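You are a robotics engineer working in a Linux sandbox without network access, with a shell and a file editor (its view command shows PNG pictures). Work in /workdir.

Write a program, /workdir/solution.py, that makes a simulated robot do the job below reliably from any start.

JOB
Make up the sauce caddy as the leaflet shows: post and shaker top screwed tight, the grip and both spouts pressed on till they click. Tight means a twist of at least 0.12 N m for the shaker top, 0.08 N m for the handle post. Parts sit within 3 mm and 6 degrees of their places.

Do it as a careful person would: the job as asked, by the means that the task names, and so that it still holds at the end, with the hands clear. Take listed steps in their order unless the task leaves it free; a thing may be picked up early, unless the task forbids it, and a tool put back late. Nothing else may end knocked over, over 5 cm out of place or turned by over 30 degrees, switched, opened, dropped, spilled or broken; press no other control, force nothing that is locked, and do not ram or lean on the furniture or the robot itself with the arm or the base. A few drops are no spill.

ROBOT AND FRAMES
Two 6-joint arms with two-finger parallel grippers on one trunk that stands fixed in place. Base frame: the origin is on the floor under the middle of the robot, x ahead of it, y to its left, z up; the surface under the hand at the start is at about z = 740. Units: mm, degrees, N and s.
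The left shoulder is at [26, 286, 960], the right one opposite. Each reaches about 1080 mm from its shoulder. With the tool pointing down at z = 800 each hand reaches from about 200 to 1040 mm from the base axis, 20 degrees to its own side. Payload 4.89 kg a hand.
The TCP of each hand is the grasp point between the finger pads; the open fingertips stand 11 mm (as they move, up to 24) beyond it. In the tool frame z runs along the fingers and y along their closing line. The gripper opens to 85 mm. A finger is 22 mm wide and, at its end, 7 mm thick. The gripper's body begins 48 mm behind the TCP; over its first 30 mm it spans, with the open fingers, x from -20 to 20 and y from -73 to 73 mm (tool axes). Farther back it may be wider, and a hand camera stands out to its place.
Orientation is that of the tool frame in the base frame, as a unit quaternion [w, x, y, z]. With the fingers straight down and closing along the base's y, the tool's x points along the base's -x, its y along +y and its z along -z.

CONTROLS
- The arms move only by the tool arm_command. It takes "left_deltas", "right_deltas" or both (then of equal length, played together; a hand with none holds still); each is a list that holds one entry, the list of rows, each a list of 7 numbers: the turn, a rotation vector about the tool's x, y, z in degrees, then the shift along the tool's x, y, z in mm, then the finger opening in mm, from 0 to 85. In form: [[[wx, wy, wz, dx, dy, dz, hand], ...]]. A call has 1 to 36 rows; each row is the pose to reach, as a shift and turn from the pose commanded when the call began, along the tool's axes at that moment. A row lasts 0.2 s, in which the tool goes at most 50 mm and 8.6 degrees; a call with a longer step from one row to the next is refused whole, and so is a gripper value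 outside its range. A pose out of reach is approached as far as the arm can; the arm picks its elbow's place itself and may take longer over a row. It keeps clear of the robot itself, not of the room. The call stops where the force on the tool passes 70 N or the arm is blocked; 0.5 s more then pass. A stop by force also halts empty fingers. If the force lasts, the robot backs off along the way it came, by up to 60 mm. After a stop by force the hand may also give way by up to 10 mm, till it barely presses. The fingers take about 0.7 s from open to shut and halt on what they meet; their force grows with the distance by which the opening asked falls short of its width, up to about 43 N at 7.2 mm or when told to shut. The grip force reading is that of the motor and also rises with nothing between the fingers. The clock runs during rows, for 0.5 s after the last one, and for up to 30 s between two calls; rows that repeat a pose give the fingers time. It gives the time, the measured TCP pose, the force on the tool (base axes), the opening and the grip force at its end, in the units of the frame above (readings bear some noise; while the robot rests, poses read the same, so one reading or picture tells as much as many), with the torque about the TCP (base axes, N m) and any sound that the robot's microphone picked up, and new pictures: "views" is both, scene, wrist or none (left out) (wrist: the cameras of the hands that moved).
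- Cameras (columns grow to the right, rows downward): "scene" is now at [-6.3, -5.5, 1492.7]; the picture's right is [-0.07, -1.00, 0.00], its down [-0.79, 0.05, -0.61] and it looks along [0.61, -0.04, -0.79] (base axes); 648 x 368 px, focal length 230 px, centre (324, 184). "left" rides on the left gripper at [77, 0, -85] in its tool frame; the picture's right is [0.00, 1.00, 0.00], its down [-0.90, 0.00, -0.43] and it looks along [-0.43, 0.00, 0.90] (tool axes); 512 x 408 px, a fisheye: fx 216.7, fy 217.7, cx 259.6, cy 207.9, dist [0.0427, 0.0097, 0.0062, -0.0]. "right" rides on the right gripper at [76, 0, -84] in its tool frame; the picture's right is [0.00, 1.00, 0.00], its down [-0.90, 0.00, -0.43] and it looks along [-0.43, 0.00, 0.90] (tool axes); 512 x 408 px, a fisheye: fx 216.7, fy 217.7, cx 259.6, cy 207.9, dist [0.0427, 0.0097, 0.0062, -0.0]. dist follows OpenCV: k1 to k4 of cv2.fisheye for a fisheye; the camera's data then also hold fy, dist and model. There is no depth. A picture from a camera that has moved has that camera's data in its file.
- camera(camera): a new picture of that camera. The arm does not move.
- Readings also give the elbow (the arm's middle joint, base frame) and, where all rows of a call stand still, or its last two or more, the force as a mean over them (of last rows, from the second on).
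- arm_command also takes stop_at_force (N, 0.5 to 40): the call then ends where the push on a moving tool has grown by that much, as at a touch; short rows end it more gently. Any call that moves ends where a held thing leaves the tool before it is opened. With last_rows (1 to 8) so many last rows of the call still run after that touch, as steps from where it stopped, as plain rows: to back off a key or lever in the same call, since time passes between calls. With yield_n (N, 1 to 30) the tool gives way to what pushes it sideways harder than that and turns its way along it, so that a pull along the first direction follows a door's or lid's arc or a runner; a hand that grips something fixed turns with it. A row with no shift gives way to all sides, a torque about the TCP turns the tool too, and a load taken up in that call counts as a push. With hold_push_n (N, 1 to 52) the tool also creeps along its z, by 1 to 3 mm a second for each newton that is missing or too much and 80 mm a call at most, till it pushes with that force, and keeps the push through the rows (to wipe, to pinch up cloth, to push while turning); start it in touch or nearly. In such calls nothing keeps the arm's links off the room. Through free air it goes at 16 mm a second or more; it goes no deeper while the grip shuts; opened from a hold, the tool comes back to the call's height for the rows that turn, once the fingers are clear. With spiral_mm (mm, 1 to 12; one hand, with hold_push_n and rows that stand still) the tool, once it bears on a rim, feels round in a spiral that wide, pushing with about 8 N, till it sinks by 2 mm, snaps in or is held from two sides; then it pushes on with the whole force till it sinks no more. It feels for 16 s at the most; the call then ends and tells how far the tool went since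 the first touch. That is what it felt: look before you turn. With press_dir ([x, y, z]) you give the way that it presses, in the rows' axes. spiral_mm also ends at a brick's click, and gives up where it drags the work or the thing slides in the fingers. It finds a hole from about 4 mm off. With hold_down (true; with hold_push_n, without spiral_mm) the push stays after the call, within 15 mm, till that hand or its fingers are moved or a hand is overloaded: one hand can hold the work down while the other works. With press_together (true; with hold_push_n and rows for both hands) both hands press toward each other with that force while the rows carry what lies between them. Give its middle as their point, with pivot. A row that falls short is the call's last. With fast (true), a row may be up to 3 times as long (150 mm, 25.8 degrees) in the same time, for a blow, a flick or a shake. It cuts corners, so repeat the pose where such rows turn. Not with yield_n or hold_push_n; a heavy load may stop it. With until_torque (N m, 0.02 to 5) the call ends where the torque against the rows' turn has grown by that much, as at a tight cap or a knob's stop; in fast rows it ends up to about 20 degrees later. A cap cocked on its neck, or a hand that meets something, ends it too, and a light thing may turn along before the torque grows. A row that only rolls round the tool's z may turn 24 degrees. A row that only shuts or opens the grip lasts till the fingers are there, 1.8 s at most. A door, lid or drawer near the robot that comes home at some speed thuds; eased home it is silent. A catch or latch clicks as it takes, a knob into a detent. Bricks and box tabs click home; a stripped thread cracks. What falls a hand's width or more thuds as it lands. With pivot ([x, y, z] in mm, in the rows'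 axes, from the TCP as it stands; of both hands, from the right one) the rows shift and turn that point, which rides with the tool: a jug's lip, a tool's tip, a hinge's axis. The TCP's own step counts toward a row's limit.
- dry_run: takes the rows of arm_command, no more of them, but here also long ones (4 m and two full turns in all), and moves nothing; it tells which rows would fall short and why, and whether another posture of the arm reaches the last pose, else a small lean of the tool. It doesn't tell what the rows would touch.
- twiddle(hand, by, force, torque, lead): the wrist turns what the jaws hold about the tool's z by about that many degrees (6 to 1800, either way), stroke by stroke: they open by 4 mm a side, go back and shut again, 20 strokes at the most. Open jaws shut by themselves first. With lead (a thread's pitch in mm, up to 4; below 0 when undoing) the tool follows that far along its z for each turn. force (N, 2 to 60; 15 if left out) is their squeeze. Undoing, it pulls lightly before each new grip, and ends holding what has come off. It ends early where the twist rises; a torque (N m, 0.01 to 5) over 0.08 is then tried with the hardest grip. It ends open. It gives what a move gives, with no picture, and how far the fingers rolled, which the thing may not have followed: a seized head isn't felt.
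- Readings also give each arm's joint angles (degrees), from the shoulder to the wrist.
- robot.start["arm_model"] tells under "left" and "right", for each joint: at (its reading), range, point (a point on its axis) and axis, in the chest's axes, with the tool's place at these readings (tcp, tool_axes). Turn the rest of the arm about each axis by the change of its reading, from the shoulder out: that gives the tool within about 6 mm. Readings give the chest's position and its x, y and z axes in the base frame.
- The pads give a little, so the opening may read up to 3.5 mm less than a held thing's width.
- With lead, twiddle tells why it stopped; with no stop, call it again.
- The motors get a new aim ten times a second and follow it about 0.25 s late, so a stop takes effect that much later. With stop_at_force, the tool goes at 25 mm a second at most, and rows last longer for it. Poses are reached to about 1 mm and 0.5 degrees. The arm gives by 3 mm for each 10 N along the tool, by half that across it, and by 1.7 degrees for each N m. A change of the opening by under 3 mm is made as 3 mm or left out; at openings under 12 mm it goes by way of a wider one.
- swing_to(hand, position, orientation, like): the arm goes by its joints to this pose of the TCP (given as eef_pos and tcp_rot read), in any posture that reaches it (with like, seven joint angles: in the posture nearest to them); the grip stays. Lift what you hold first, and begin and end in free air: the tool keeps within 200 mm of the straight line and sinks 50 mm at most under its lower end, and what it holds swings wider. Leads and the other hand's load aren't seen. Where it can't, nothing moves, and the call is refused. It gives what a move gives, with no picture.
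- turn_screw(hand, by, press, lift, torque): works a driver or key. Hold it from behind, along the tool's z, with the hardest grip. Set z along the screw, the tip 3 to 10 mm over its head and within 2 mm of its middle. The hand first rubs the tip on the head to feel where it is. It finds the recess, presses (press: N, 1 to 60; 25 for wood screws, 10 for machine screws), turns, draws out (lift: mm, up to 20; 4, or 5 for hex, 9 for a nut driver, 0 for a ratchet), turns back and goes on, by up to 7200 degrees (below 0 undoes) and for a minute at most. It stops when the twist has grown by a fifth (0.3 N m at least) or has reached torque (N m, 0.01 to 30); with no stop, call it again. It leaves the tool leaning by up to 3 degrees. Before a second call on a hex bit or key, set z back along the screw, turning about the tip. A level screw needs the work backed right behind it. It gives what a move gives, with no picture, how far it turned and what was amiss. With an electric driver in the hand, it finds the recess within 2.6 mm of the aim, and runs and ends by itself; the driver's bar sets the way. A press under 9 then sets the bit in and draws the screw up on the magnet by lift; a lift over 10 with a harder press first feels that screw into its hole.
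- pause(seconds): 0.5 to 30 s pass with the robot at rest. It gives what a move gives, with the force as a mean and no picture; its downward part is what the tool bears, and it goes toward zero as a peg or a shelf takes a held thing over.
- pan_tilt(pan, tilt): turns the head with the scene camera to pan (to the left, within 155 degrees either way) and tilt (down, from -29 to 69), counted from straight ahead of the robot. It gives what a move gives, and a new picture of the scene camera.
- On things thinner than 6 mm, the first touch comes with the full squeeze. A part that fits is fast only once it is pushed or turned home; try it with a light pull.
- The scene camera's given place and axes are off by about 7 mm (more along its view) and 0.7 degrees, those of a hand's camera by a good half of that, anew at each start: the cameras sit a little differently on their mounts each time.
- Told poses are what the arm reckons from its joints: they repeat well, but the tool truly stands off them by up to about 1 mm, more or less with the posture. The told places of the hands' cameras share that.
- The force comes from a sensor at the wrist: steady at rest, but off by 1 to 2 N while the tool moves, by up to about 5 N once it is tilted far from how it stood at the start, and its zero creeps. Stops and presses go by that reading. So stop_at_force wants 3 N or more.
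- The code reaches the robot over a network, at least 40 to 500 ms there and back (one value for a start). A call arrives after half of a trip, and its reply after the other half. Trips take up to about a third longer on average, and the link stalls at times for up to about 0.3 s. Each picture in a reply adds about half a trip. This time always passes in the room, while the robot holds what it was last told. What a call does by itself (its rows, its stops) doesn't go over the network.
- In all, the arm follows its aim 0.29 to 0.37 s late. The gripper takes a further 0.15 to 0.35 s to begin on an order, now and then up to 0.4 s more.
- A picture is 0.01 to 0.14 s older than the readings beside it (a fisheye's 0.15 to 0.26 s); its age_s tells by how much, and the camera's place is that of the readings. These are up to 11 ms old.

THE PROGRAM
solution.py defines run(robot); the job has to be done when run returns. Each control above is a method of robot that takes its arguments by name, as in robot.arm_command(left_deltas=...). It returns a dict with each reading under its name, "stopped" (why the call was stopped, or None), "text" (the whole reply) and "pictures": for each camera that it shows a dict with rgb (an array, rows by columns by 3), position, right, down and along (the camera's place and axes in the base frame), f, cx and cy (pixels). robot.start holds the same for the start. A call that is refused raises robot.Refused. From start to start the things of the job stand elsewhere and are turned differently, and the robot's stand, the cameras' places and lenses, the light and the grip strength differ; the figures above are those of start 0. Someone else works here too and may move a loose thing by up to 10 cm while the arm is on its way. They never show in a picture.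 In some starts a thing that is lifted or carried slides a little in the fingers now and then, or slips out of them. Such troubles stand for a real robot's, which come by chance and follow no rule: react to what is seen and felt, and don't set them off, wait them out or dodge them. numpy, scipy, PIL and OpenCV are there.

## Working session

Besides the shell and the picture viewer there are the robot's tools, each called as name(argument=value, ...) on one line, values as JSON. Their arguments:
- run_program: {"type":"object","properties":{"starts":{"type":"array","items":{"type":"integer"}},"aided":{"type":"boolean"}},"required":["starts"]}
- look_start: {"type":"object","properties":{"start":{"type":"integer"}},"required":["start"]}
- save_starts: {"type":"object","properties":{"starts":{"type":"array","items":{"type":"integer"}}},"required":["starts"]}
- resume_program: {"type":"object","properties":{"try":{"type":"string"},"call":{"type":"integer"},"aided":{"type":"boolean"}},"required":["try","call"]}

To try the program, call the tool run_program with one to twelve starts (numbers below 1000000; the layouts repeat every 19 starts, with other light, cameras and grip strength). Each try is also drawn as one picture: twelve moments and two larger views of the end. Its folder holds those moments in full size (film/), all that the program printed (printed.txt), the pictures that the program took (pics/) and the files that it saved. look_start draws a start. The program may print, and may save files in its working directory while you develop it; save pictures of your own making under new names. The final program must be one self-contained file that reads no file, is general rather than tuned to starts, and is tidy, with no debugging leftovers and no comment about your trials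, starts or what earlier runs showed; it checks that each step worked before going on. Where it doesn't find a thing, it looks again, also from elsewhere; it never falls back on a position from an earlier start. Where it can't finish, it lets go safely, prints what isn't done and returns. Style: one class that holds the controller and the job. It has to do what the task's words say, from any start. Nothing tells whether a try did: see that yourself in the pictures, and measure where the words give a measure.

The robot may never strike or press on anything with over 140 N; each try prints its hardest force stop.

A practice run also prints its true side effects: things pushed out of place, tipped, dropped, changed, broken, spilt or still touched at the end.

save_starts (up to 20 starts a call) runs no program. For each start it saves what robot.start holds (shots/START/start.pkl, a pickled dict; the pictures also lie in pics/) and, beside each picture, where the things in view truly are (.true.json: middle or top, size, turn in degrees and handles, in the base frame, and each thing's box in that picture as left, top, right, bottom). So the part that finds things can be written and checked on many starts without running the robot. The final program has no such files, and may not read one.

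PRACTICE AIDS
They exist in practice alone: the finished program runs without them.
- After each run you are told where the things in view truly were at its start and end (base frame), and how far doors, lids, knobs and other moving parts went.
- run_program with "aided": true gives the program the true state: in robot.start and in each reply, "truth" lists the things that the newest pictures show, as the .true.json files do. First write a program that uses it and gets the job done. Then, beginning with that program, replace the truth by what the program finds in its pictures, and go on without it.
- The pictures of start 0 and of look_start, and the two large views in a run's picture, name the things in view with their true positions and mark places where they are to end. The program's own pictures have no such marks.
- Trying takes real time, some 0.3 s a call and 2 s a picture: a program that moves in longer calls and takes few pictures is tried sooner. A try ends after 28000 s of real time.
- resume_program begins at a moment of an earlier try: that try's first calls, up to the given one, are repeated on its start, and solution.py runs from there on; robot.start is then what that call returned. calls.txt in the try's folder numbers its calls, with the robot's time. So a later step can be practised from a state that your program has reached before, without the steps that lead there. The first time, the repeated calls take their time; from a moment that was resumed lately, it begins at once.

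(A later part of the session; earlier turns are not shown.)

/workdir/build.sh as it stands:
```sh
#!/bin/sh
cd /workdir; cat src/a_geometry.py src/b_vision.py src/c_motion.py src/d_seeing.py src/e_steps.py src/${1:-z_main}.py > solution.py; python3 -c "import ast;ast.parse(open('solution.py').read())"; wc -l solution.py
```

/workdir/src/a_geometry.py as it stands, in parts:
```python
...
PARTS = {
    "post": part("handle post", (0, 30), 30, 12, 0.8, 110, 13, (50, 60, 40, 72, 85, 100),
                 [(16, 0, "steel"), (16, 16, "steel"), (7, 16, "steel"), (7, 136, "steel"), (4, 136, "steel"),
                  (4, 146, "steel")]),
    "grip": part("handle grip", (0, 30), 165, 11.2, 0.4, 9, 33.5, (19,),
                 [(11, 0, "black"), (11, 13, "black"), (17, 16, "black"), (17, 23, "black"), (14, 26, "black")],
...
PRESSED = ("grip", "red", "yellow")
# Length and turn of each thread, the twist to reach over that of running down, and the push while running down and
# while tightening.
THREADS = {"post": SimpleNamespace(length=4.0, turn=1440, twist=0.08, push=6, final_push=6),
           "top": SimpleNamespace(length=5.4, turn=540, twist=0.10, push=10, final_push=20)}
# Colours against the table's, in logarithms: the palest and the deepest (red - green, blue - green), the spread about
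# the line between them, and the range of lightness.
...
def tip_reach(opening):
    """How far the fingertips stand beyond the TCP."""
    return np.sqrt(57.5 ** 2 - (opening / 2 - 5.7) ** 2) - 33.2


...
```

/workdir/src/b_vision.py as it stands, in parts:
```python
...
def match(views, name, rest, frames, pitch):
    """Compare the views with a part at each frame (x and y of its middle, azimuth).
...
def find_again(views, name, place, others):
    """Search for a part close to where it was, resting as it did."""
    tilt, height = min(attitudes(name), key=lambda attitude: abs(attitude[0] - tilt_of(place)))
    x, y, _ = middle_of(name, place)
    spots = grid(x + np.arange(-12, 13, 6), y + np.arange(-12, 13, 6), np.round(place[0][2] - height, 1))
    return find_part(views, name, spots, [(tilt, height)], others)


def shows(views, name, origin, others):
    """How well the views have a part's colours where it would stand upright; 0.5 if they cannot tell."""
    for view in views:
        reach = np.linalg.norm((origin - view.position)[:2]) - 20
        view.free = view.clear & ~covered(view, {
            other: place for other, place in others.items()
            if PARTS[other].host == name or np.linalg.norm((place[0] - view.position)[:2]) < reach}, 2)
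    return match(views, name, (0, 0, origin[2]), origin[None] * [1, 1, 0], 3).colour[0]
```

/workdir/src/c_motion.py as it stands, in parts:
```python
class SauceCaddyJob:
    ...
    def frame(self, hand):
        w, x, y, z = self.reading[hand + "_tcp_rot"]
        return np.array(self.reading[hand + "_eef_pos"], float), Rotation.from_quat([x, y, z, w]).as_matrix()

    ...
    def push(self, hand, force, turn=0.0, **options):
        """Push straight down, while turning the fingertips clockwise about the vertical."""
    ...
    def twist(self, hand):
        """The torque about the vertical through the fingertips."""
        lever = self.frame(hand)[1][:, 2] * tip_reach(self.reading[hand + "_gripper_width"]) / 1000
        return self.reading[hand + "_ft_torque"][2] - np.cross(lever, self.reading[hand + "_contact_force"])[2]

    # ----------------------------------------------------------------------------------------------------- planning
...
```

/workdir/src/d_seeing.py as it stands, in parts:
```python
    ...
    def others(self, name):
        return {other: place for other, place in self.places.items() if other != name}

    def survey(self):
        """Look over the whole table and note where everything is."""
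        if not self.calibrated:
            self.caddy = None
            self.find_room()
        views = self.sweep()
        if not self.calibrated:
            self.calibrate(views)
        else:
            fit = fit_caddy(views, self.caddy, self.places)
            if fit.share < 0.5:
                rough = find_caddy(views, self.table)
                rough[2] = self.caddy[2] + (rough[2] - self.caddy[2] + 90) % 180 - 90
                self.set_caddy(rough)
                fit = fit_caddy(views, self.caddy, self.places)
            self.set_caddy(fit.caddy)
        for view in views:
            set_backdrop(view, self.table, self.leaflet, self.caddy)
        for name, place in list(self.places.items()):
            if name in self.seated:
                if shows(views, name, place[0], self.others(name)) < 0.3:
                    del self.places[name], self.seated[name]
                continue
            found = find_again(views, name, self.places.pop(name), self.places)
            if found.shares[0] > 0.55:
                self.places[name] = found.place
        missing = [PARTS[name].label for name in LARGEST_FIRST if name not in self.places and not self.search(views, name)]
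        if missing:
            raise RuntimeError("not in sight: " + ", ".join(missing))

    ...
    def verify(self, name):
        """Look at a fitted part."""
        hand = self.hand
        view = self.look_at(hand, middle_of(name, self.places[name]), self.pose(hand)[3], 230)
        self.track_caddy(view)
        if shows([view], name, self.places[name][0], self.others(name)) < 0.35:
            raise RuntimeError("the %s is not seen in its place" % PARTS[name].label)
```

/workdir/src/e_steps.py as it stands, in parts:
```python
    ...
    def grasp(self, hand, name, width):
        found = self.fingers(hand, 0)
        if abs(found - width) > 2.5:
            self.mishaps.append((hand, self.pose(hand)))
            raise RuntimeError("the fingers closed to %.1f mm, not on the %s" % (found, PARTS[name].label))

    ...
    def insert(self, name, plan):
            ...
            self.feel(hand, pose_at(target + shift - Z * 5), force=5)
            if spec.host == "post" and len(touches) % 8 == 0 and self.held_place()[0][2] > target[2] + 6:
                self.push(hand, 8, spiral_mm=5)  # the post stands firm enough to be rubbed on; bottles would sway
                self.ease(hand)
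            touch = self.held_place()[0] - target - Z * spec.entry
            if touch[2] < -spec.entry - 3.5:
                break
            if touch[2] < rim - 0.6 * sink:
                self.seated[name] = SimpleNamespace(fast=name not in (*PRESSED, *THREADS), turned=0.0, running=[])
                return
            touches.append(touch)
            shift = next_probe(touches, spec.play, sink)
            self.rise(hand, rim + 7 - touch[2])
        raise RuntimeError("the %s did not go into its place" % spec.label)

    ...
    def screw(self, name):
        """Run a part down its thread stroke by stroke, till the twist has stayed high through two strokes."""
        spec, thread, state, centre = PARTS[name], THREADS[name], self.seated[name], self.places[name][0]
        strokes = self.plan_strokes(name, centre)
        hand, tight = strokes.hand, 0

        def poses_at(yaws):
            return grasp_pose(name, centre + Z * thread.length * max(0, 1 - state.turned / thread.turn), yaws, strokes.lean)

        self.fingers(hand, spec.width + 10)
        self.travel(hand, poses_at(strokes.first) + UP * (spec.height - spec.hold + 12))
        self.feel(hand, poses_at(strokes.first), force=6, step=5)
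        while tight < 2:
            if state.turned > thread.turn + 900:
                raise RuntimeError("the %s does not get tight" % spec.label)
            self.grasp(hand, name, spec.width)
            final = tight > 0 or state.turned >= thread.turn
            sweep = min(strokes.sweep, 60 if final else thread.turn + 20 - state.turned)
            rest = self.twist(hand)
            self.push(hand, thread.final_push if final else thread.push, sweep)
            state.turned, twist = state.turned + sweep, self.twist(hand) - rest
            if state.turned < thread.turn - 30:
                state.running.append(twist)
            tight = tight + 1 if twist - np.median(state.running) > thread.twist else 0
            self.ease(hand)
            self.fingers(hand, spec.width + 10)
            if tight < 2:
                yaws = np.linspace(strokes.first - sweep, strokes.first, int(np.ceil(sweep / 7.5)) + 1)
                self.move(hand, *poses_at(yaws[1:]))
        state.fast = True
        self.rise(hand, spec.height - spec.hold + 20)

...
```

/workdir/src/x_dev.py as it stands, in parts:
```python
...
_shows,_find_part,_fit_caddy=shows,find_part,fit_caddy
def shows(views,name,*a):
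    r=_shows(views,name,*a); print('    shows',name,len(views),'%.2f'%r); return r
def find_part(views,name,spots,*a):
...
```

```bash
cd /workdir && python3 - <<'E'
def sub(p,a,b):
    s=open(p).read(); assert s.count(a)==1,(p,a); open(p,'w').write(s.replace(a,b))
sub('src/c_motion.py','''        """The torque about the vertical through the fingertips."""
        lever = self.frame(hand)[1][:, 2] * tip_reach(self.reading[hand + "_gripper_width"]) / 1000
        return self.reading[hand + "_ft_torque"][2] - np.cross(lever, self.reading[hand + "_contact_force"])[2]
''','''        """The torque about the vertical, by its share along the tool, which errors of the force leave alone."""
        along = self.frame(hand)[1][:, 2]
        return along @ self.reading[hand + "_ft_torque"] / along[2]
''')
sub('src/a_geometry.py','''# Length and turn of each thread, the twist to reach over that of running down, and the push while running down and
# while tightening.
THREADS = {"post": SimpleNamespace(length=4.0, turn=1440, twist=0.08, push=6, final_push=6),
           "top": SimpleNamespace(length=5.4, turn=540, twist=0.10, push=10, final_push=20)}
''','''# Length and turn of each thread, the twist to reach, and the push while running down and while tightening.  It is the
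# push that keeps the shaker from spinning in its well.
THREADS = {"post": SimpleNamespace(length=4.0, turn=1440, twist=0.095, push=6, final_push=6),
           "top": SimpleNamespace(length=5.4, turn=540, twist=0.135, push=10, final_push=20)}
''')
sub('src/e_steps.py','''        """Run a part down its thread stroke by stroke, till the twist has stayed high through two strokes."""''',
'''        """Run a part down its thread stroke by stroke, till two strokes at its end have reached the twist asked."""''')
sub('src/e_steps.py','''        hand, tight = strokes.hand, 0
''','''        hand, tight, slack = strokes.hand, 0, 0
''')
sub('src/e_steps.py','''            if state.turned > thread.turn + 900:
                raise RuntimeError("the %s does not get tight" % spec.label)
            self.grasp(hand, name, spec.width)
            final = tight > 0 or state.turned >= thread.turn
            sweep = min(strokes.sweep, 60 if final else thread.turn + 20 - state.turned)
            rest = self.twist(hand)
            self.push(hand, thread.final_push if final else thread.push, sweep)
            state.turned, twist = state.turned + sweep, self.twist(hand) - rest
            if state.turned < thread.turn - 30:
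                state.running.append(twist)
            tight = tight + 1 if twist - np.median(state.running) > thread.twist else 0
''','''            if slack > 12:
                raise RuntimeError("the %s does not get tight" % spec.label)
            self.grasp(hand, name, spec.width)
            final, rest = state.turned >= thread.turn, self.twist(hand)
            sweep = min(strokes.sweep, 50 if final else thread.turn + 20 - state.turned)
            self.push(hand, thread.final_push * (1 + slack / 30) if final else thread.push, sweep)
            state.turned += sweep
            if final:
                reached = self.twist(hand) - rest > thread.twist
                tight, slack = tight + reached, slack + (not reached)
''')
sub('src/e_steps.py',', turned=0.0, running=[])',', turned=0.0)')
sub('src/b_vision.py','''    """How well the views have a part's colours where it would stand upright; 0.5 if they cannot tell."""''',
'''    """False if the views lack a part's colours where it would stand upright, or show the backdrop there instead."""''')
sub('src/b_vision.py','''    return match(views, name, (0, 0, origin[2]), origin[None] * [1, 1, 0], 3).colour[0]''',
'''    found = match(views, name, (0, 0, origin[2]), origin[None] * [1, 1, 0], 3)
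    return found.colour[0] > 0.3 and found.share[0] > -0.25''')
sub('src/d_seeing.py','''        for name, place in list(self.places.items()):
            if name in self.seated:
                if shows(views, name, place[0], self.others(name)) < 0.3:
                    del self.places[name], self.seated[name]
                continue
            found = find_again(views, name, self.places.pop(name), self.places)
            if found.shares[0] > 0.55:
                self.places[name] = found.place
''','''        for name in reversed(list(self.seated)):
            capped = any(PARTS[other].host == name for other in self.seated)
            if not capped and not shows(views, name, self.places[name][0], self.others(name)):
                del self.places[name], self.seated[name]
        for name in [name for name in self.places if name not in self.seated]:
            found = find_again(views, name, self.places.pop(name), self.places)
            if found.shares[0] > 0.55:
                self.places[name] = found.place
''')
sub('src/d_seeing.py','''        if shows([view], name, self.places[name][0], self.others(name)) < 0.35:''','''        if not shows([view], name, self.places[name][0], self.others(name)):''')
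sub('src/x_dev.py','''    r=_shows(views,name,*a); print('    shows',name,len(views),'%.2f'%r); return r''',
'''    r=_shows(views,name,*a); m=match(views,name,(0,0,a[0][2]),a[0][None]*[1,1,0],3); print('    shows',name,len(views),'%.2f %.2f'%(m.colour[0],m.share[0]),r); return r''')
E
./build.sh x_dev
```

```text
1377 solution.py
```

run_program(starts=[1,2,3,4,5,6,8,9,10,11,12,13], aided=true)

```text
start 1: the program ran to its end; ended at 896 s after 446 calls; force stops 0; side effects: none; picture: runs/031_start1/film.png
truly, at the start (base frame, mm): wooden caddy middle [593.0, -119.0, 761.0], turned -89.0 degrees; soy bottle middle [759.0, -380.0, 794.0], turned 110.0 degrees; vinegar bottle middle [563.0, -360.0, 799.0], turned -168.0 degrees; chilli pot middle [580.0, 54.0, 766.0], turned 121.0 degrees; pepper shaker middle [624.0, 154.0, 776.0], turned -142.0 degrees; toothpick holder middle [493.0, 18.0, 776.0], turned -85.0 degrees; chilli pot lid middle [435.0, -411.0, 754.0], turned 103.0 degrees; handle post middle [430.0, -273.0, 751.0], turned -98.0 degrees; handle grip middle [412.0, -49.0, 753.0], turned 53.0 degrees; red spout middle [353.0, -361.0, 756.0], turned 40.0 degrees; yellow spout middle [419.0, 85.0, 756.0], turned 175.0 degrees; shaker top middle [445.0, -157.0, 749.0], turned 71.0 degrees; clay lid middle [595.0, -563.0, 754.0], turned -90.0 degrees; caddy leaflet middle [758.0, -70.0, 883.0], turned -88.0 degrees; tea strainer middle [595.0, -650.0, 765.0], turned -90.0 degrees; clay cup middle [595.0, -736.0, 765.0], turned -90.0 degrees
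truly, at the end (base frame, mm): wooden caddy middle [594.0, -119.0, 761.0], turned -89.0 degrees; soy bottle middle [622.0, -50.0, 804.0], turned -22.0 degrees; vinegar bottle middle [625.0, -186.0, 809.0], turned 57.0 degrees; chilli pot middle [563.0, -51.0, 776.0], turned 62.0 degrees; pepper shaker middle [564.0, -119.0, 786.0], turned -33.0 degrees; toothpick holder middle [564.0, -189.0, 786.0], turned -140.0 degrees; chilli pot lid middle [564.0, -51.0, 809.0], turned 12.0 degrees; handle post middle [624.0, -118.0, 843.0], turned 4.0 degrees; handle grip middle [624.0, -118.0, 918.0], turned -38.0 degrees; red spout middle [622.0, -50.0, 865.0], turned -93.0 degrees; yellow spout middle [625.0, -186.0, 875.0], turned 40.0 degrees; shaker top middle [564.0, -119.0, 823.0], turned 91.0 degrees; clay lid middle [595.0, -563.0, 754.0], turned -90.0 degrees; tea tray middle [410.0, -705.0, 747.0], turned 0.0 degrees; tea strainer middle [595.0, -650.0, 765.0], turned -90.0 degrees; clay cup middle [595.0, -736.0, 765.0], turned -90.0 degrees
truly, parts that move: door lever turns from 0 (shut) to 40 (open) degrees: -0 at the start, -0 to -0 on the way, -0 at the end
Setback: the chilli pot is not where it was.
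  in fetch pot 263 left [581.7  53.  823.   -0.2   0. ] ['snap']
The caddy is made up.
cpu 26 pecks {'red': 3}

start 2: the program ran to its end; ended at 976 s after 457 calls; force stops 0; side effects: none; picture: runs/031_start2/film.png
truly, at the start (base frame, mm): wooden caddy middle [707.0, 1.0, 761.0], turned -93.0 degrees; soy bottle middle [619.0, -231.0, 794.0], turned -81.0 degrees; vinegar bottle middle [720.0, -202.0, 799.0], turned 83.0 degrees; chilli pot middle [660.0, 229.0, 766.0], turned 64.0 degrees; pepper shaker middle [626.0, 155.0, 776.0], turned -111.0 degrees; toothpick holder middle [487.0, 72.0, 776.0], turned -75.0 degrees; chilli pot lid middle [494.0, -278.0, 754.0], turned 126.0 degrees; handle post middle [701.0, -360.0, 751.0], turned 123.0 degrees; handle grip middle [598.0, -330.0, 753.0], turned -147.0 degrees; red spout middle [781.0, -217.0, 756.0], turned 143.0 degrees; yellow spout middle [588.0, 226.0, 756.0], turned -141.0 degrees; shaker top middle [569.0, -15.0, 749.0], turned -158.0 degrees; clay lid middle [695.0, -463.0, 754.0], turned -90.0 degrees; tea strainer middle [695.0, -550.0, 765.0], turned -90.0 degrees; light switch rocker middle [935.0, 150.0, 1243.0], turned to 7.0 degrees (shut -7.0, open 7.0); caddy leaflet middle [866.0, 45.0, 883.0], turned -90.0 degrees
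truly, at the end (base frame, mm): wooden caddy middle [707.0, 1.0, 761.0], turned -93.0 degrees; soy bottle middle [740.0, 68.0, 804.0], turned -126.0 degrees; vinegar bottle middle [733.0, -68.0, 809.0], turned 38.0 degrees; chilli pot middle [679.0, 71.0, 776.0], turned 126.0 degrees; pepper shaker middle [676.0, 2.0, 786.0], turned -14.0 degrees; toothpick holder middle [675.0, -65.0, 786.0], turned -136.0 degrees; chilli pot lid middle [680.0, 70.0, 809.0], turned 36.0 degrees; handle post middle [737.0, -1.0, 843.0], turned 134.0 degrees; handle grip middle [737.0, -1.0, 918.0], turned 137.0 degrees; red spout middle [740.0, 68.0, 865.0], turned 83.0 degrees; yellow spout middle [733.0, -68.0, 875.0], turned -131.0 degrees; shaker top middle [676.0, 2.0, 823.0], turned 37.0 degrees; tea tray middle [510.0, -605.0, 747.0], turned 0.0 degrees; tea strainer middle [695.0, -550.0, 765.0], turned -90.0 degrees; clay lid middle [695.0, -463.0, 754.0], turned -90.0 degrees; clay cup middle [695.0, -636.0, 765.0], turned -90.0 degrees
truly, parts that move: light switch rocker turns from -7 (shut) to 7 (open) degrees: 7 at the start, 7 to 7 on the way, 7 at the end; door lever turns from 0 (shut) to 40 (open) degrees: -0 at the start, -0 to -0 on the way, -0 at the end
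Setback: the chilli pot is not where it was.
  in fetch pot 262 left [659.5 229.  863.6  14.9  -0.2] ['snap']
The caddy is made up.
cpu 26 pecks {'yellow': 4}

start 3: the program ran to its end; ended at 797 s after 404 calls; force stops 0; side effects: none; picture: runs/031_start3/film.png
truly, at the start (base frame, mm): wooden caddy middle [697.0, -31.0, 761.0], turned -90.0 degrees; soy bottle middle [557.0, -279.0, 794.0], turned 17.0 degrees; vinegar bottle middle [803.0, -285.0, 799.0], turned 134.0 degrees; chilli pot middle [602.0, 200.0, 766.0], turned 133.0 degrees; pepper shaker middle [714.0, 249.0, 776.0], turned 146.0 degrees; toothpick holder middle [559.0, 20.0, 776.0], turned 144.0 degrees; chilli pot lid middle [627.0, -293.0, 754.0], turned -175.0 degrees; handle post middle [621.0, -202.0, 751.0], turned 180.0 degrees; handle grip middle [521.0, -111.0, 753.0], turned 115.0 degrees; red spout middle [727.0, -231.0, 756.0], turned 89.0 degrees; yellow spout middle [541.0, 82.0, 756.0], turned 179.0 degrees; shaker top middle [686.0, 162.0, 749.0], turned -141.0 degrees; clay lid middle [695.0, -463.0, 754.0], turned -90.0 degrees; tea strainer middle [695.0, -550.0, 765.0], turned -90.0 degrees; caddy leaflet middle [865.0, 62.0, 883.0], turned -91.0 degrees; light switch rocker middle [936.0, 150.0, 1243.0], turned to 7.0 degrees (shut -7.0, open 7.0)
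truly, at the end (base frame, mm): wooden caddy middle [697.0, -31.0, 761.0], turned -90.0 degrees; soy bottle middle [727.0, 36.0, 804.0], turned -118.0 degrees; vinegar bottle middle [727.0, -98.0, 809.0], turned 0.0 degrees; chilli pot middle [666.0, 36.0, 776.0], turned 12.0 degrees; pepper shaker middle [666.0, -31.0, 786.0], turned -5.0 degrees; toothpick holder middle [666.0, -99.0, 786.0], turned 83.0 degrees; chilli pot lid middle [667.0, 37.0, 809.0], turned 95.0 degrees; handle post middle [727.0, -31.0, 843.0], turned -149.0 degrees; handle grip middle [727.0, -31.0, 918.0], turned 26.0 degrees; red spout middle [727.0, 36.0, 865.0], turned -46.0 degrees; yellow spout middle [727.0, -98.0, 875.0], turned -111.0 degrees; shaker top middle [666.0, -31.0, 823.0], turned -113.0 degrees; tea tray middle [510.0, -605.0, 747.0], turned 0.0 degrees; tea strainer middle [695.0, -550.0, 765.0], turned -90.0 degrees; clay lid middle [695.0, -463.0, 754.0], turned -90.0 degrees; clay cup middle [695.0, -636.0, 765.0], turned -90.0 degrees
truly, parts that move: light switch rocker turns from -7 (shut) to 7 (open) degrees: 7 at the start, 7 to 7 on the way, 7 at the end; door lever turns from 0 (shut) to 40 (open) degrees: -0 at the start, -0 to -0 on the way, -0 at the end
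The caddy is made up.
cpu 22 pecks {'post': 3}

start 4: the program ran to its end; ended at 901 s after 509 calls; force stops 0; side effects: none; picture: runs/031_start4/film.png
truly, at the start (base frame, mm): wooden caddy middle [603.0, 58.0, 761.0], turned -87.0 degrees; soy bottle middle [487.0, -166.0, 794.0], turned -164.0 degrees; vinegar bottle middle [809.0, -318.0, 799.0], turned 45.0 degrees; chilli pot middle [565.0, 341.0, 766.0], turned 111.0 degrees; pepper shaker middle [454.0, 152.0, 776.0], turned -84.0 degrees; toothpick holder middle [553.0, 208.0, 776.0], turned 162.0 degrees; chilli pot lid middle [487.0, -263.0, 754.0], turned 162.0 degrees; handle post middle [589.0, -149.0, 751.0], turned 113.0 degrees; handle grip middle [589.0, -284.0, 753.0], turned -112.0 degrees; red spout middle [645.0, -284.0, 756.0], turned 177.0 degrees; yellow spout middle [634.0, 287.0, 756.0], turned -120.0 degrees; shaker top middle [453.0, 249.0, 749.0], turned -159.0 degrees; clay lid middle [645.0, -413.0, 754.0], turned -90.0 degrees; tea strainer middle [645.0, -500.0, 765.0], turned -90.0 degrees; caddy leaflet middle [803.0, 13.0, 883.0], turned -85.0 degrees; light switch rocker middle [885.0, 200.0, 1243.0], turned to 7.0 degrees (shut -7.0, open 7.0)
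truly, at the end (base frame, mm): wooden caddy middle [617.0, 57.0, 761.0], turned -95.0 degrees; soy bottle middle [654.0, 123.0, 804.0], turned 58.0 degrees; vinegar bottle middle [640.0, -14.0, 809.0], turned -1.0 degrees; chilli pot middle [593.0, 128.0, 776.0], turned 51.0 degrees; pepper shaker middle [586.0, 61.0, 786.0], turned -25.0 degrees; toothpick holder middle [581.0, -7.0, 786.0], turned 102.0 degrees; chilli pot lid middle [593.0, 128.0, 809.0], turned 73.0 degrees; handle post middle [646.0, 54.0, 843.0], turned -30.0 degrees; handle grip middle [646.0, 54.0, 918.0], turned -163.0 degrees; red spout middle [654.0, 123.0, 865.0], turned 41.0 degrees; yellow spout middle [640.0, -14.0, 875.0], turned -165.0 degrees; shaker top middle [586.0, 61.0, 823.0], turned 149.0 degrees; tea tray middle [460.0, -555.0, 747.0], turned 0.0 degrees; tea strainer middle [645.0, -500.0, 765.0], turned -90.0 degrees; clay cup middle [645.0, -586.0, 765.0], turned -90.0 degrees; clay lid middle [645.0, -413.0, 754.0], turned -90.0 degrees
truly, parts that move: light switch rocker turns from -7 (shut) to 7 (open) degrees: 7 at the start, 7 to 7 on the way, 7 at the end; door lever turns from 0 (shut) to 40 (open) degrees: -0 at the start, -0 to -0 on the way, -0 at the end
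Setback: the caddy is not where it was.
  in verify grip 154 right [ 668.9   53.7 1056.5   -0.3   -0.1] ['snap']
The caddy is made up.
cpu 25 pecks {'vinegar': 6, 'red': 3, 'yellow': 15, 'top': 4}

start 5: the program ran to its end; ended at 825 s after 425 calls; force stops 0; side effects: none; picture: runs/031_start5/film.png
truly, at the start (base frame, mm): wooden caddy middle [730.0, -44.0, 761.0], turned -109.0 degrees; soy bottle middle [708.0, -378.0, 794.0], turned -60.0 degrees; vinegar bottle middle [614.0, -386.0, 799.0], turned 167.0 degrees; chilli pot middle [759.0, 230.0, 766.0], turned 49.0 degrees; pepper shaker middle [681.0, 197.0, 776.0], turned -53.0 degrees; toothpick holder middle [727.0, -283.0, 776.0], turned -65.0 degrees; chilli pot lid middle [647.0, -299.0, 754.0], turned 87.0 degrees; handle post middle [576.0, -206.0, 751.0], turned 179.0 degrees; handle grip middle [584.0, 74.0, 753.0], turned -35.0 degrees; red spout middle [816.0, -309.0, 756.0], turned 82.0 degrees; yellow spout middle [587.0, -122.0, 756.0], turned 115.0 degrees; shaker top middle [766.0, 139.0, 749.0], turned 16.0 degrees; clay lid middle [745.0, -513.0, 754.0], turned -90.0 degrees; tea strainer middle [745.0, -600.0, 765.0], turned -90.0 degrees; caddy leaflet middle [922.0, 14.0, 883.0], turned -89.0 degrees; tea tray middle [560.0, -655.0, 747.0], turned 0.0 degrees
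truly, at the end (base frame, mm): wooden caddy middle [730.0, -44.0, 761.0], turned -109.0 degrees; soy bottle middle [781.0, 10.0, 804.0], turned -120.0 degrees; vinegar bottle middle [737.0, -119.0, 809.0], turned 106.0 degrees; chilli pot middle [725.0, 30.0, 776.0], turned -101.0 degrees; pepper shaker middle [702.0, -35.0, 786.0], turned 89.0 degrees; toothpick holder middle [679.0, -97.0, 786.0], turned -140.0 degrees; chilli pot lid middle [725.0, 31.0, 809.0], turned -19.0 degrees; handle post middle [758.0, -54.0, 843.0], turned -27.0 degrees; handle grip middle [758.0, -54.0, 918.0], turned -125.0 degrees; red spout middle [781.0, 10.0, 865.0], turned 23.0 degrees; yellow spout middle [737.0, -119.0, 875.0], turned 55.0 degrees; shaker top middle [702.0, -35.0, 823.0], turned -112.0 degrees; tea tray middle [560.0, -655.0, 747.0], turned 0.0 degrees; tea strainer middle [745.0, -600.0, 765.0], turned -90.0 degrees; clay lid middle [745.0, -513.0, 754.0], turned -90.0 degrees
truly, parts that move: light switch rocker turns from -7 (shut) to 7 (open) degrees: 7 at the start, 7 to 7 on the way, 7 at the end; door lever turns from 0 (shut) to 40 (open) degrees: -0 at the start, -0 to -0 on the way, -0 at the end
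The caddy is made up.
cpu 21 pecks {'red': 4}

start 6: the program ran to its end; ended at 962 s after 481 calls; force stops 0; side effects: none; picture: runs/031_start6/film.png
truly, at the start (base frame, mm): wooden caddy middle [623.0, -4.0, 761.0], turned 90.0 degrees; soy bottle middle [827.0, -206.0, 794.0], turned -82.0 degrees; vinegar bottle middle [513.0, -201.0, 799.0], turned -89.0 degrees; chilli pot middle [458.0, 312.0, 766.0], turned -73.0 degrees; pepper shaker middle [581.0, 215.0, 776.0], turned 26.0 degrees; toothpick holder middle [572.0, 140.0, 776.0], turned -58.0 degrees; chilli pot lid middle [587.0, -303.0, 754.0], turned -50.0 degrees; handle post middle [690.0, -204.0, 751.0], turned -22.0 degrees; handle grip middle [706.0, -307.0, 753.0], turned -83.0 degrees; red spout middle [472.0, -64.0, 756.0], turned 43.0 degrees; yellow spout middle [500.0, 77.0, 756.0], turned 162.0 degrees; shaker top middle [529.0, 296.0, 749.0], turned 85.0 degrees; clay lid middle [645.0, -413.0, 754.0], turned -90.0 degrees; light switch rocker middle [886.0, 200.0, 1243.0], turned to 7.0 degrees (shut -7.0, open 7.0); tea strainer middle [645.0, -500.0, 765.0], turned -90.0 degrees; caddy leaflet middle [820.0, 100.0, 883.0], turned -90.0 degrees
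truly, at the end (base frame, mm): wooden caddy middle [623.0, -3.0, 761.0], turned 89.0 degrees; soy bottle middle [592.0, -71.0, 804.0], turned -127.0 degrees; vinegar bottle middle [593.0, 66.0, 809.0], turned -133.0 degrees; chilli pot middle [652.0, -72.0, 776.0], turned -14.0 degrees; pepper shaker middle [653.0, -4.0, 786.0], turned -125.0 degrees; toothpick holder middle [653.0, 64.0, 786.0], turned -87.0 degrees; chilli pot lid middle [653.0, -72.0, 809.0], turned -140.0 degrees; handle post middle [593.0, -3.0, 843.0], turned 128.0 degrees; handle grip middle [593.0, -3.0, 918.0], turned 8.0 degrees; red spout middle [592.0, -71.0, 865.0], turned -1.0 degrees; yellow spout middle [593.0, 66.0, 875.0], turned 117.0 degrees; shaker top middle [653.0, -4.0, 823.0], turned -69.0 degrees; tea tray middle [460.0, -555.0, 747.0], turned 0.0 degrees; tea strainer middle [645.0, -500.0, 765.0], turned -90.0 degrees; clay cup middle [645.0, -586.0, 765.0], turned -90.0 degrees; clay lid middle [645.0, -413.0, 754.0], turned -90.0 degrees
truly, parts that move: light switch rocker turns from -7 (shut) to 7 (open) degrees: 7 at the start, 7 to 7 on the way, 7 at the end; door lever turns from 0 (shut) to 40 (open) degrees: -0 at the start, -0 to -0 on the way, -0 at the end
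Setback: the yellow spout is not where it was.
  in fetch yellow 226 left [500.3  77.6 806.5   0.3   0.5] ['snap']
The caddy is made up.
cpu 27 pecks {'yellow': 8, 'pot': 4}

start 8: the program ran to its end; ended at 201 s after 110 calls; force stops 0; side effects: none; picture: runs/031_start8/film.png
truly, at the start (base frame, mm): wooden caddy middle [515.0, 19.0, 761.0], turned 174.0 degrees; soy bottle middle [367.0, -341.0, 794.0], turned -60.0 degrees; vinegar bottle middle [630.0, -293.0, 799.0], turned -113.0 degrees; chilli pot middle [332.0, 167.0, 766.0], turned -17.0 degrees; pepper shaker middle [449.0, -154.0, 776.0], turned -11.0 degrees; toothpick holder middle [396.0, 295.0, 776.0], turned 145.0 degrees; chilli pot lid middle [522.0, -129.0, 754.0], turned 176.0 degrees; handle post middle [333.0, 52.0, 751.0], turned 157.0 degrees; handle grip middle [438.0, 161.0, 753.0], turned -53.0 degrees; red spout middle [392.0, -145.0, 756.0], turned -73.0 degrees; yellow spout middle [550.0, 137.0, 756.0], turned -82.0 degrees; shaker top middle [538.0, 263.0, 749.0], turned -150.0 degrees; caddy leaflet middle [716.0, 45.0, 883.0], turned -90.0 degrees; clay lid middle [545.0, -463.0, 754.0], turned -90.0 degrees; tea strainer middle [545.0, -550.0, 765.0], turned -90.0 degrees; door lever middle [826.0, 511.0, 1021.0], turned to -0.0 degrees (shut 0.0, open 40.0)
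truly, at the end (base frame, mm): wooden caddy middle [515.0, 19.0, 761.0], turned 174.0 degrees; soy bottle middle [367.0, -341.0, 794.0], turned -60.0 degrees; vinegar bottle middle [630.0, -293.0, 799.0], turned -113.0 degrees; chilli pot middle [332.0, 167.0, 766.0], turned -17.0 degrees; pepper shaker middle [449.0, -154.0, 776.0], turned -11.0 degrees; toothpick holder middle [396.0, 295.0, 776.0], turned 145.0 degrees; chilli pot lid middle [522.0, -129.0, 754.0], turned 176.0 degrees; handle post middle [485.0, 16.0, 843.0], turned -70.0 degrees; handle grip middle [438.0, 161.0, 753.0], turned -53.0 degrees; red spout middle [392.0, -145.0, 756.0], turned -73.0 degrees; yellow spout middle [550.0, 137.0, 756.0], turned -82.0 degrees; shaker top middle [538.0, 263.0, 749.0], turned -150.0 degrees; caddy leaflet middle [716.0, 45.0, 883.0], turned -90.0 degrees; tea strainer middle [545.0, -550.0, 765.0], turned -90.0 degrees; tea tray middle [360.0, -605.0, 747.0], turned 0.0 degrees; clay lid middle [545.0, -463.0, 754.0], turned -90.0 degrees
truly, parts that move: door lever turns from 0 (shut) to 40 (open) degrees: -0 at the start, -0 to -0 on the way, -0 at the end
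Setback: not in sight: soy bottle.
  in survey 35 right [ 461.  -271.2  965.4   -0.2    0.2] []
Setback: not in sight: soy bottle.
  in survey 61 right [ 464.7 -263.4  965.1   19.9    0.1] []
Setback: no free way for the left hand.
  in fetch post 102 left [494.2 -42.  829.6 -79.6 -79.2] []
Setback: no free way for the left hand.
  in survey 104 right [ 399.7 -499.5 1020.6   -0.1   -0.3] []
Setback: no free way for the left hand.
  in survey 106 left [493.2 -40.3 941.5 -80.2 -78.8] []
Setback: no free way for the left hand.
  in survey 108 right [ 399.6 -499.5 1020.6   -0.1   -0.3] []
Not done: handle post, handle grip, soy bottle, vinegar bottle, red spout, yellow spout, chilli pot, pepper shaker, toothpick holder, shaker top, chilli pot lid.
cpu 27 pecks {}

start 9: the program ran to its end; ended at 975 s after 497 calls; force stops 0; side effects: none; picture: runs/031_start9/film.png
truly, at the start (base frame, mm): wooden caddy middle [645.0, -20.0, 761.0], turned -88.0 degrees; soy bottle middle [537.0, -180.0, 794.0], turned -22.0 degrees; vinegar bottle middle [794.0, -224.0, 799.0], turned 75.0 degrees; chilli pot middle [640.0, 194.0, 766.0], turned 12.0 degrees; pepper shaker middle [676.0, 293.0, 776.0], turned -73.0 degrees; toothpick holder middle [515.0, -328.0, 776.0], turned 154.0 degrees; chilli pot lid middle [658.0, -286.0, 754.0], turned -114.0 degrees; handle post middle [501.0, -30.0, 751.0], turned -137.0 degrees; handle grip middle [491.0, 50.0, 753.0], turned -134.0 degrees; red spout middle [451.0, -199.0, 756.0], turned 52.0 degrees; yellow spout middle [446.0, -111.0, 756.0], turned 65.0 degrees; shaker top middle [464.0, 117.0, 749.0], turned 136.0 degrees; clay lid middle [645.0, -463.0, 754.0], turned -90.0 degrees; tea strainer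 middle [645.0, -550.0, 765.0], turned -90.0 degrees; clay cup middle [645.0, -636.0, 765.0], turned -90.0 degrees; light switch rocker middle [886.0, 150.0, 1243.0], turned to 7.0 degrees (shut -7.0, open 7.0)
truly, at the end (base frame, mm): wooden caddy middle [647.0, -20.0, 761.0], turned -89.0 degrees; soy bottle middle [676.0, 49.0, 804.0], turned -158.0 degrees; vinegar bottle middle [679.0, -86.0, 809.0], turned -60.0 degrees; chilli pot middle [617.0, 48.0, 776.0], turned -109.0 degrees; pepper shaker middle [617.0, -20.0, 786.0], turned 31.0 degrees; toothpick holder middle [617.0, -87.0, 786.0], turned 94.0 degrees; chilli pot lid middle [616.0, 48.0, 809.0], turned 156.0 degrees; handle post middle [677.0, -19.0, 843.0], turned -74.0 degrees; handle grip middle [677.0, -19.0, 918.0], turned 136.0 degrees; red spout middle [676.0, 49.0, 865.0], turned -90.0 degrees; yellow spout middle [679.0, -86.0, 875.0], turned -69.0 degrees; shaker top middle [617.0, -20.0, 823.0], turned 157.0 degrees; tea tray middle [460.0, -605.0, 747.0], turned 0.0 degrees; tea strainer middle [645.0, -550.0, 765.0], turned -90.0 degrees; clay lid middle [645.0, -463.0, 754.0], turned -90.0 degrees; clay cup middle [645.0, -636.0, 765.0], turned -90.0 degrees
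truly, parts that move: light switch rocker turns from -7 (shut) to 7 (open) degrees: 7 at the start, 7 to 7 on the way, 7 at the end; door lever turns from 0 (shut) to 40 (open) degrees: -0 at the start, -0 to -0 on the way, -0 at the end
The caddy is made up.
cpu 21 pecks {'red': 8, 'yellow': 6}

start 10: the program ran to its end; ended at 558 s after 277 calls; force stops 0; side effects: none; picture: runs/031_start10/film.png
truly, at the start (base frame, mm): wooden caddy middle [436.0, -39.0, 761.0], turned 98.0 degrees; soy bottle middle [402.0, -253.0, 794.0], turned 100.0 degrees; vinegar bottle middle [602.0, -254.0, 799.0], turned -49.0 degrees; chilli pot middle [378.0, 220.0, 766.0], turned 169.0 degrees; pepper shaker middle [565.0, 78.0, 776.0], turned -64.0 degrees; toothpick holder middle [573.0, 147.0, 776.0], turned -30.0 degrees; chilli pot lid middle [718.0, -341.0, 754.0], turned 131.0 degrees; handle post middle [504.0, -247.0, 751.0], turned -103.0 degrees; handle grip middle [333.0, -203.0, 753.0], turned 71.0 degrees; red spout middle [360.0, -409.0, 756.0], turned 172.0 degrees; yellow spout middle [480.0, 178.0, 756.0], turned -82.0 degrees; shaker top middle [479.0, 245.0, 749.0], turned 87.0 degrees; caddy leaflet middle [692.0, 18.0, 883.0], turned -90.0 degrees; clay lid middle [545.0, -513.0, 754.0], turned -90.0 degrees; tea strainer middle [545.0, -600.0, 765.0], turned -90.0 degrees; light switch rocker middle [786.0, 100.0, 1243.0], turned to 7.0 degrees (shut -7.0, open 7.0)
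truly, at the end (base frame, mm): wooden caddy middle [433.0, -39.0, 761.0], turned 99.0 degrees; soy bottle middle [413.0, -111.0, 804.0], turned -35.0 degrees; vinegar bottle middle [392.0, 23.0, 809.0], turned 179.0 degrees; chilli pot middle [378.0, 220.0, 766.0], turned 169.0 degrees; pepper shaker middle [565.0, 78.0, 776.0], turned -64.0 degrees; toothpick holder middle [573.0, 147.0, 776.0], turned -30.0 degrees; chilli pot lid middle [718.0, -341.0, 754.0], turned 131.0 degrees; handle post middle [403.0, -43.0, 843.0], turned -171.0 degrees; handle grip middle [403.0, -43.0, 918.0], turned 161.0 degrees; red spout middle [360.0, -409.0, 756.0], turned 172.0 degrees; yellow spout middle [480.0, 178.0, 756.0], turned -82.0 degrees; shaker top middle [479.0, 245.0, 749.0], turned 87.0 degrees; clay lid middle [545.0, -513.0, 754.0], turned -90.0 degrees; tea tray middle [360.0, -655.0, 747.0], turned 0.0 degrees; tea strainer middle [545.0, -600.0, 765.0], turned -90.0 degrees; clay cup middle [545.0, -686.0, 765.0], turned -90.0 degrees
truly, parts that move: light switch rocker turns from -7 (shut) to 7 (open) degrees: 7 at the start, 7 to 7 on the way, 7 at the end; door lever turns from 0 (shut) to 40 (open) degrees: -0 at the start, -0 to -0 on the way, -0 at the end
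Setback: the left hand fell short.
  in fetch red 207 left [ 360.9 -378.9  961.1    0.1    0. ] []
Setback: the left hand fell short.
  in fetch red 236 left [ 361.1 -377.7  962.4  -43.4    0. ] []
Setback: the left hand fell short.
  in fetch red 265 left [ 361.9 -409.2  897.2   29.8  -11.6] []
Setback: the left hand fell short.
  in survey 268 left [ 361.8 -409.4  897.7   30.   -11.7] []
Setback: the left hand fell short.
  in survey 271 left [ 361.8 -409.4  897.7   30.   -11.7] []
Setback: the left hand fell short.
  in survey 274 left [ 361.8 -409.4  897.7   30.   -11.7] []
Not done: red spout, yellow spout, chilli pot, pepper shaker, toothpick holder, shaker top, chilli pot lid.
cpu 20 pecks {'post': 4}

start 11: the program ran to its end; ended at 853 s after 474 calls; force stops 0; side effects: none; picture: runs/031_start11/film.png
truly, at the start (base frame, mm): wooden caddy middle [712.0, -24.0, 761.0], turned -99.0 degrees; soy bottle middle [706.0, -222.0, 794.0], turned 75.0 degrees; vinegar bottle middle [585.0, -216.0, 799.0], turned 179.0 degrees; chilli pot middle [631.0, 224.0, 766.0], turned 61.0 degrees; pepper shaker middle [766.0, 195.0, 776.0], turned 173.0 degrees; toothpick holder middle [593.0, 64.0, 776.0], turned -73.0 degrees; chilli pot lid middle [570.0, -350.0, 754.0], turned 126.0 degrees; handle post middle [539.0, -48.0, 750.0], turned -131.0 degrees; handle grip middle [868.0, -277.0, 753.0], turned -28.0 degrees; red spout middle [697.0, -295.0, 756.0], turned -166.0 degrees; yellow spout middle [734.0, 134.0, 756.0], turned -51.0 degrees; shaker top middle [705.0, 200.0, 749.0], turned 120.0 degrees; clay lid middle [745.0, -513.0, 754.0], turned -90.0 degrees; tea strainer middle [745.0, -600.0, 765.0], turned -90.0 degrees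; tea tray middle [560.0, -655.0, 747.0], turned 0.0 degrees; caddy leaflet middle [915.0, 28.0, 883.0], turned -90.0 degrees
truly, at the end (base frame, mm): wooden caddy middle [724.0, -27.0, 761.0], turned -105.0 degrees; soy bottle middle [771.0, 31.0, 804.0], turned 30.0 degrees; vinegar bottle middle [736.0, -99.0, 809.0], turned 120.0 degrees; chilli pot middle [712.0, 46.0, 776.0], turned -74.0 degrees; pepper shaker middle [696.0, -19.0, 786.0], turned -97.0 degrees; toothpick holder middle [678.0, -86.0, 786.0], turned 151.0 degrees; chilli pot lid middle [712.0, 46.0, 809.0], turned 36.0 degrees; handle post middle [753.0, -34.0, 843.0], turned -50.0 degrees; handle grip middle [753.0, -34.0, 918.0], turned -118.0 degrees; red spout middle [771.0, 31.0, 865.0], turned 147.0 degrees; yellow spout middle [736.0, -99.0, 875.0], turned -102.0 degrees; shaker top middle [696.0, -19.0, 823.0], turned 122.0 degrees; tea tray middle [560.0, -655.0, 747.0], turned 0.0 degrees; clay lid middle [745.0, -513.0, 754.0], turned -90.0 degrees; tea strainer middle [745.0, -600.0, 765.0], turned -90.0 degrees
truly, parts that move: light switch rocker turns from -7 (shut) to 7 (open) degrees: 7 at the start, 7 to 7 on the way, 7 at the end; door lever turns from 0 (shut) to 40 (open) degrees: -0 at the start, -0 to -0 on the way, -0 at the end
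Setback: the caddy is not where it was.
  in verify grip 154 right [ 777.6  -34.3 1056.2    0.     0. ] ['snap']
The caddy is made up.
cpu 25 pecks {'yellow': 4, 'pot': 4, 'shaker': 5, 'picks': 4}

start 12: the program ran to its end; ended at 924 s after 429 calls; force stops 0; side effects: none; picture: runs/031_start12/film.png
truly, at the start (base frame, mm): wooden caddy middle [681.0, -47.0, 761.0], turned -69.0 degrees; soy bottle middle [828.0, -299.0, 794.0], turned -172.0 degrees; vinegar bottle middle [639.0, -247.0, 799.0], turned -60.0 degrees; chilli pot middle [517.0, 216.0, 766.0], turned -105.0 degrees; pepper shaker middle [732.0, 190.0, 776.0], turned -51.0 degrees; toothpick holder middle [515.0, -80.0, 776.0], turned 84.0 degrees; chilli pot lid middle [509.0, 28.0, 754.0], turned -28.0 degrees; handle post middle [486.0, -251.0, 751.0], turned -57.0 degrees; handle grip middle [642.0, -355.0, 753.0], turned 129.0 degrees; red spout middle [619.0, 114.0, 756.0], turned -130.0 degrees; yellow spout middle [682.0, 262.0, 756.0], turned -60.0 degrees; shaker top middle [524.0, 287.0, 749.0], turned 58.0 degrees; caddy leaflet middle [866.0, 45.0, 883.0], turned -90.0 degrees; door lever middle [976.0, 511.0, 1021.0], turned to -0.0 degrees (shut 0.0, open 40.0)
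truly, at the end (base frame, mm): wooden caddy middle [681.0, -46.0, 761.0], turned -69.0 degrees; soy bottle middle [686.0, 27.0, 804.0], turned 68.0 degrees; vinegar bottle middle [733.0, -101.0, 809.0], turned 178.0 degrees; chilli pot middle [628.0, 6.0, 776.0], turned 155.0 degrees; pepper shaker middle [654.0, -56.0, 786.0], turned 66.0 degrees; toothpick holder middle [677.0, -121.0, 786.0], turned 8.0 degrees; chilli pot lid middle [628.0, 6.0, 809.0], turned -118.0 degrees; handle post middle [709.0, -36.0, 843.0], turned 91.0 degrees; handle grip middle [709.0, -36.0, 918.0], turned 81.0 degrees; red spout middle [686.0, 27.0, 865.0], turned 109.0 degrees; yellow spout middle [733.0, -101.0, 875.0], turned -180.0 degrees; shaker top middle [654.0, -56.0, 823.0], turned -1.0 degrees; tea tray middle [510.0, -605.0, 747.0], turned 0.0 degrees; tea strainer middle [695.0, -550.0, 765.0], turned -90.0 degrees; clay lid middle [695.0, -463.0, 754.0], turned -90.0 degrees; clay cup middle [695.0, -636.0, 765.0], turned -90.0 degrees
truly, parts that move: door lever turns from 0 (shut) to 40 (open) degrees: -0 at the start, -0 to -0 on the way, -0 at the end
The caddy is made up.
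cpu 22 pecks {'red': 4, 'shaker': 3}

start 13: the program ran to its end; ended at 822 s after 441 calls; force stops 0; side effects: none; picture: runs/031_start13/film.png
truly, at the start (base frame, mm): wooden caddy middle [579.0, 52.0, 761.0], turned -103.0 degrees; soy bottle middle [450.0, -126.0, 794.0], turned -82.0 degrees; vinegar bottle middle [442.0, -223.0, 799.0], turned 180.0 degrees; chilli pot middle [493.0, 282.0, 766.0], turned 0.0 degrees; pepper shaker middle [505.0, 350.0, 776.0], turned -52.0 degrees; toothpick holder middle [453.0, 26.0, 776.0], turned -169.0 degrees; chilli pot lid middle [600.0, -230.0, 754.0], turned -106.0 degrees; handle post middle [675.0, -146.0, 751.0], turned 22.0 degrees; handle grip middle [372.0, -144.0, 753.0], turned -166.0 degrees; red spout middle [437.0, 108.0, 756.0], turned 96.0 degrees; yellow spout middle [451.0, -23.0, 756.0], turned -176.0 degrees; shaker top middle [440.0, 179.0, 749.0], turned 37.0 degrees; caddy leaflet middle [762.0, 132.0, 883.0], turned -89.0 degrees; clay lid middle [595.0, -363.0, 754.0], turned -90.0 degrees; tea strainer middle [595.0, -450.0, 765.0], turned -90.0 degrees; door lever middle [876.0, 611.0, 1021.0], turned to -0.0 degrees (shut 0.0, open 40.0)
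truly, at the end (base frame, mm): wooden caddy middle [580.0, 52.0, 761.0], turned -104.0 degrees; soy bottle middle [625.0, 110.0, 804.0], turned -127.0 degrees; vinegar bottle middle [592.0, -21.0, 809.0], turned 135.0 degrees; chilli pot middle [568.0, 125.0, 776.0], turned -165.0 degrees; pepper shaker middle [551.0, 60.0, 786.0], turned 29.0 degrees; toothpick holder middle [534.0, -7.0, 786.0], turned 116.0 degrees; chilli pot lid middle [567.0, 125.0, 809.0], turned 149.0 degrees; handle post middle [609.0, 45.0, 843.0], turned -146.0 degrees; handle grip middle [609.0, 45.0, 918.0], turned 144.0 degrees; red spout middle [625.0, 110.0, 865.0], turned 81.0 degrees; yellow spout middle [592.0, -21.0, 875.0], turned -23.0 degrees; shaker top middle [551.0, 60.0, 823.0], turned 42.0 degrees; tea tray middle [410.0, -505.0, 747.0], turned 0.0 degrees; tea strainer middle [595.0, -450.0, 765.0], turned -90.0 degrees; clay cup middle [595.0, -536.0, 765.0], turned -90.0 degrees; clay teapot middle [624.0, -670.0, 776.0], turned -90.0 degrees
truly, parts that move: door lever turns from 0 (shut) to 40 (open) degrees: -0 at the start, -0 to -0 on the way, -0 at the end
Setback: the caddy is not where it was.
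  in verify pot 272 right [580.1 113.3 943.4 -45.1   0.2] []
The caddy is made up.
cpu 27 pecks {}
```

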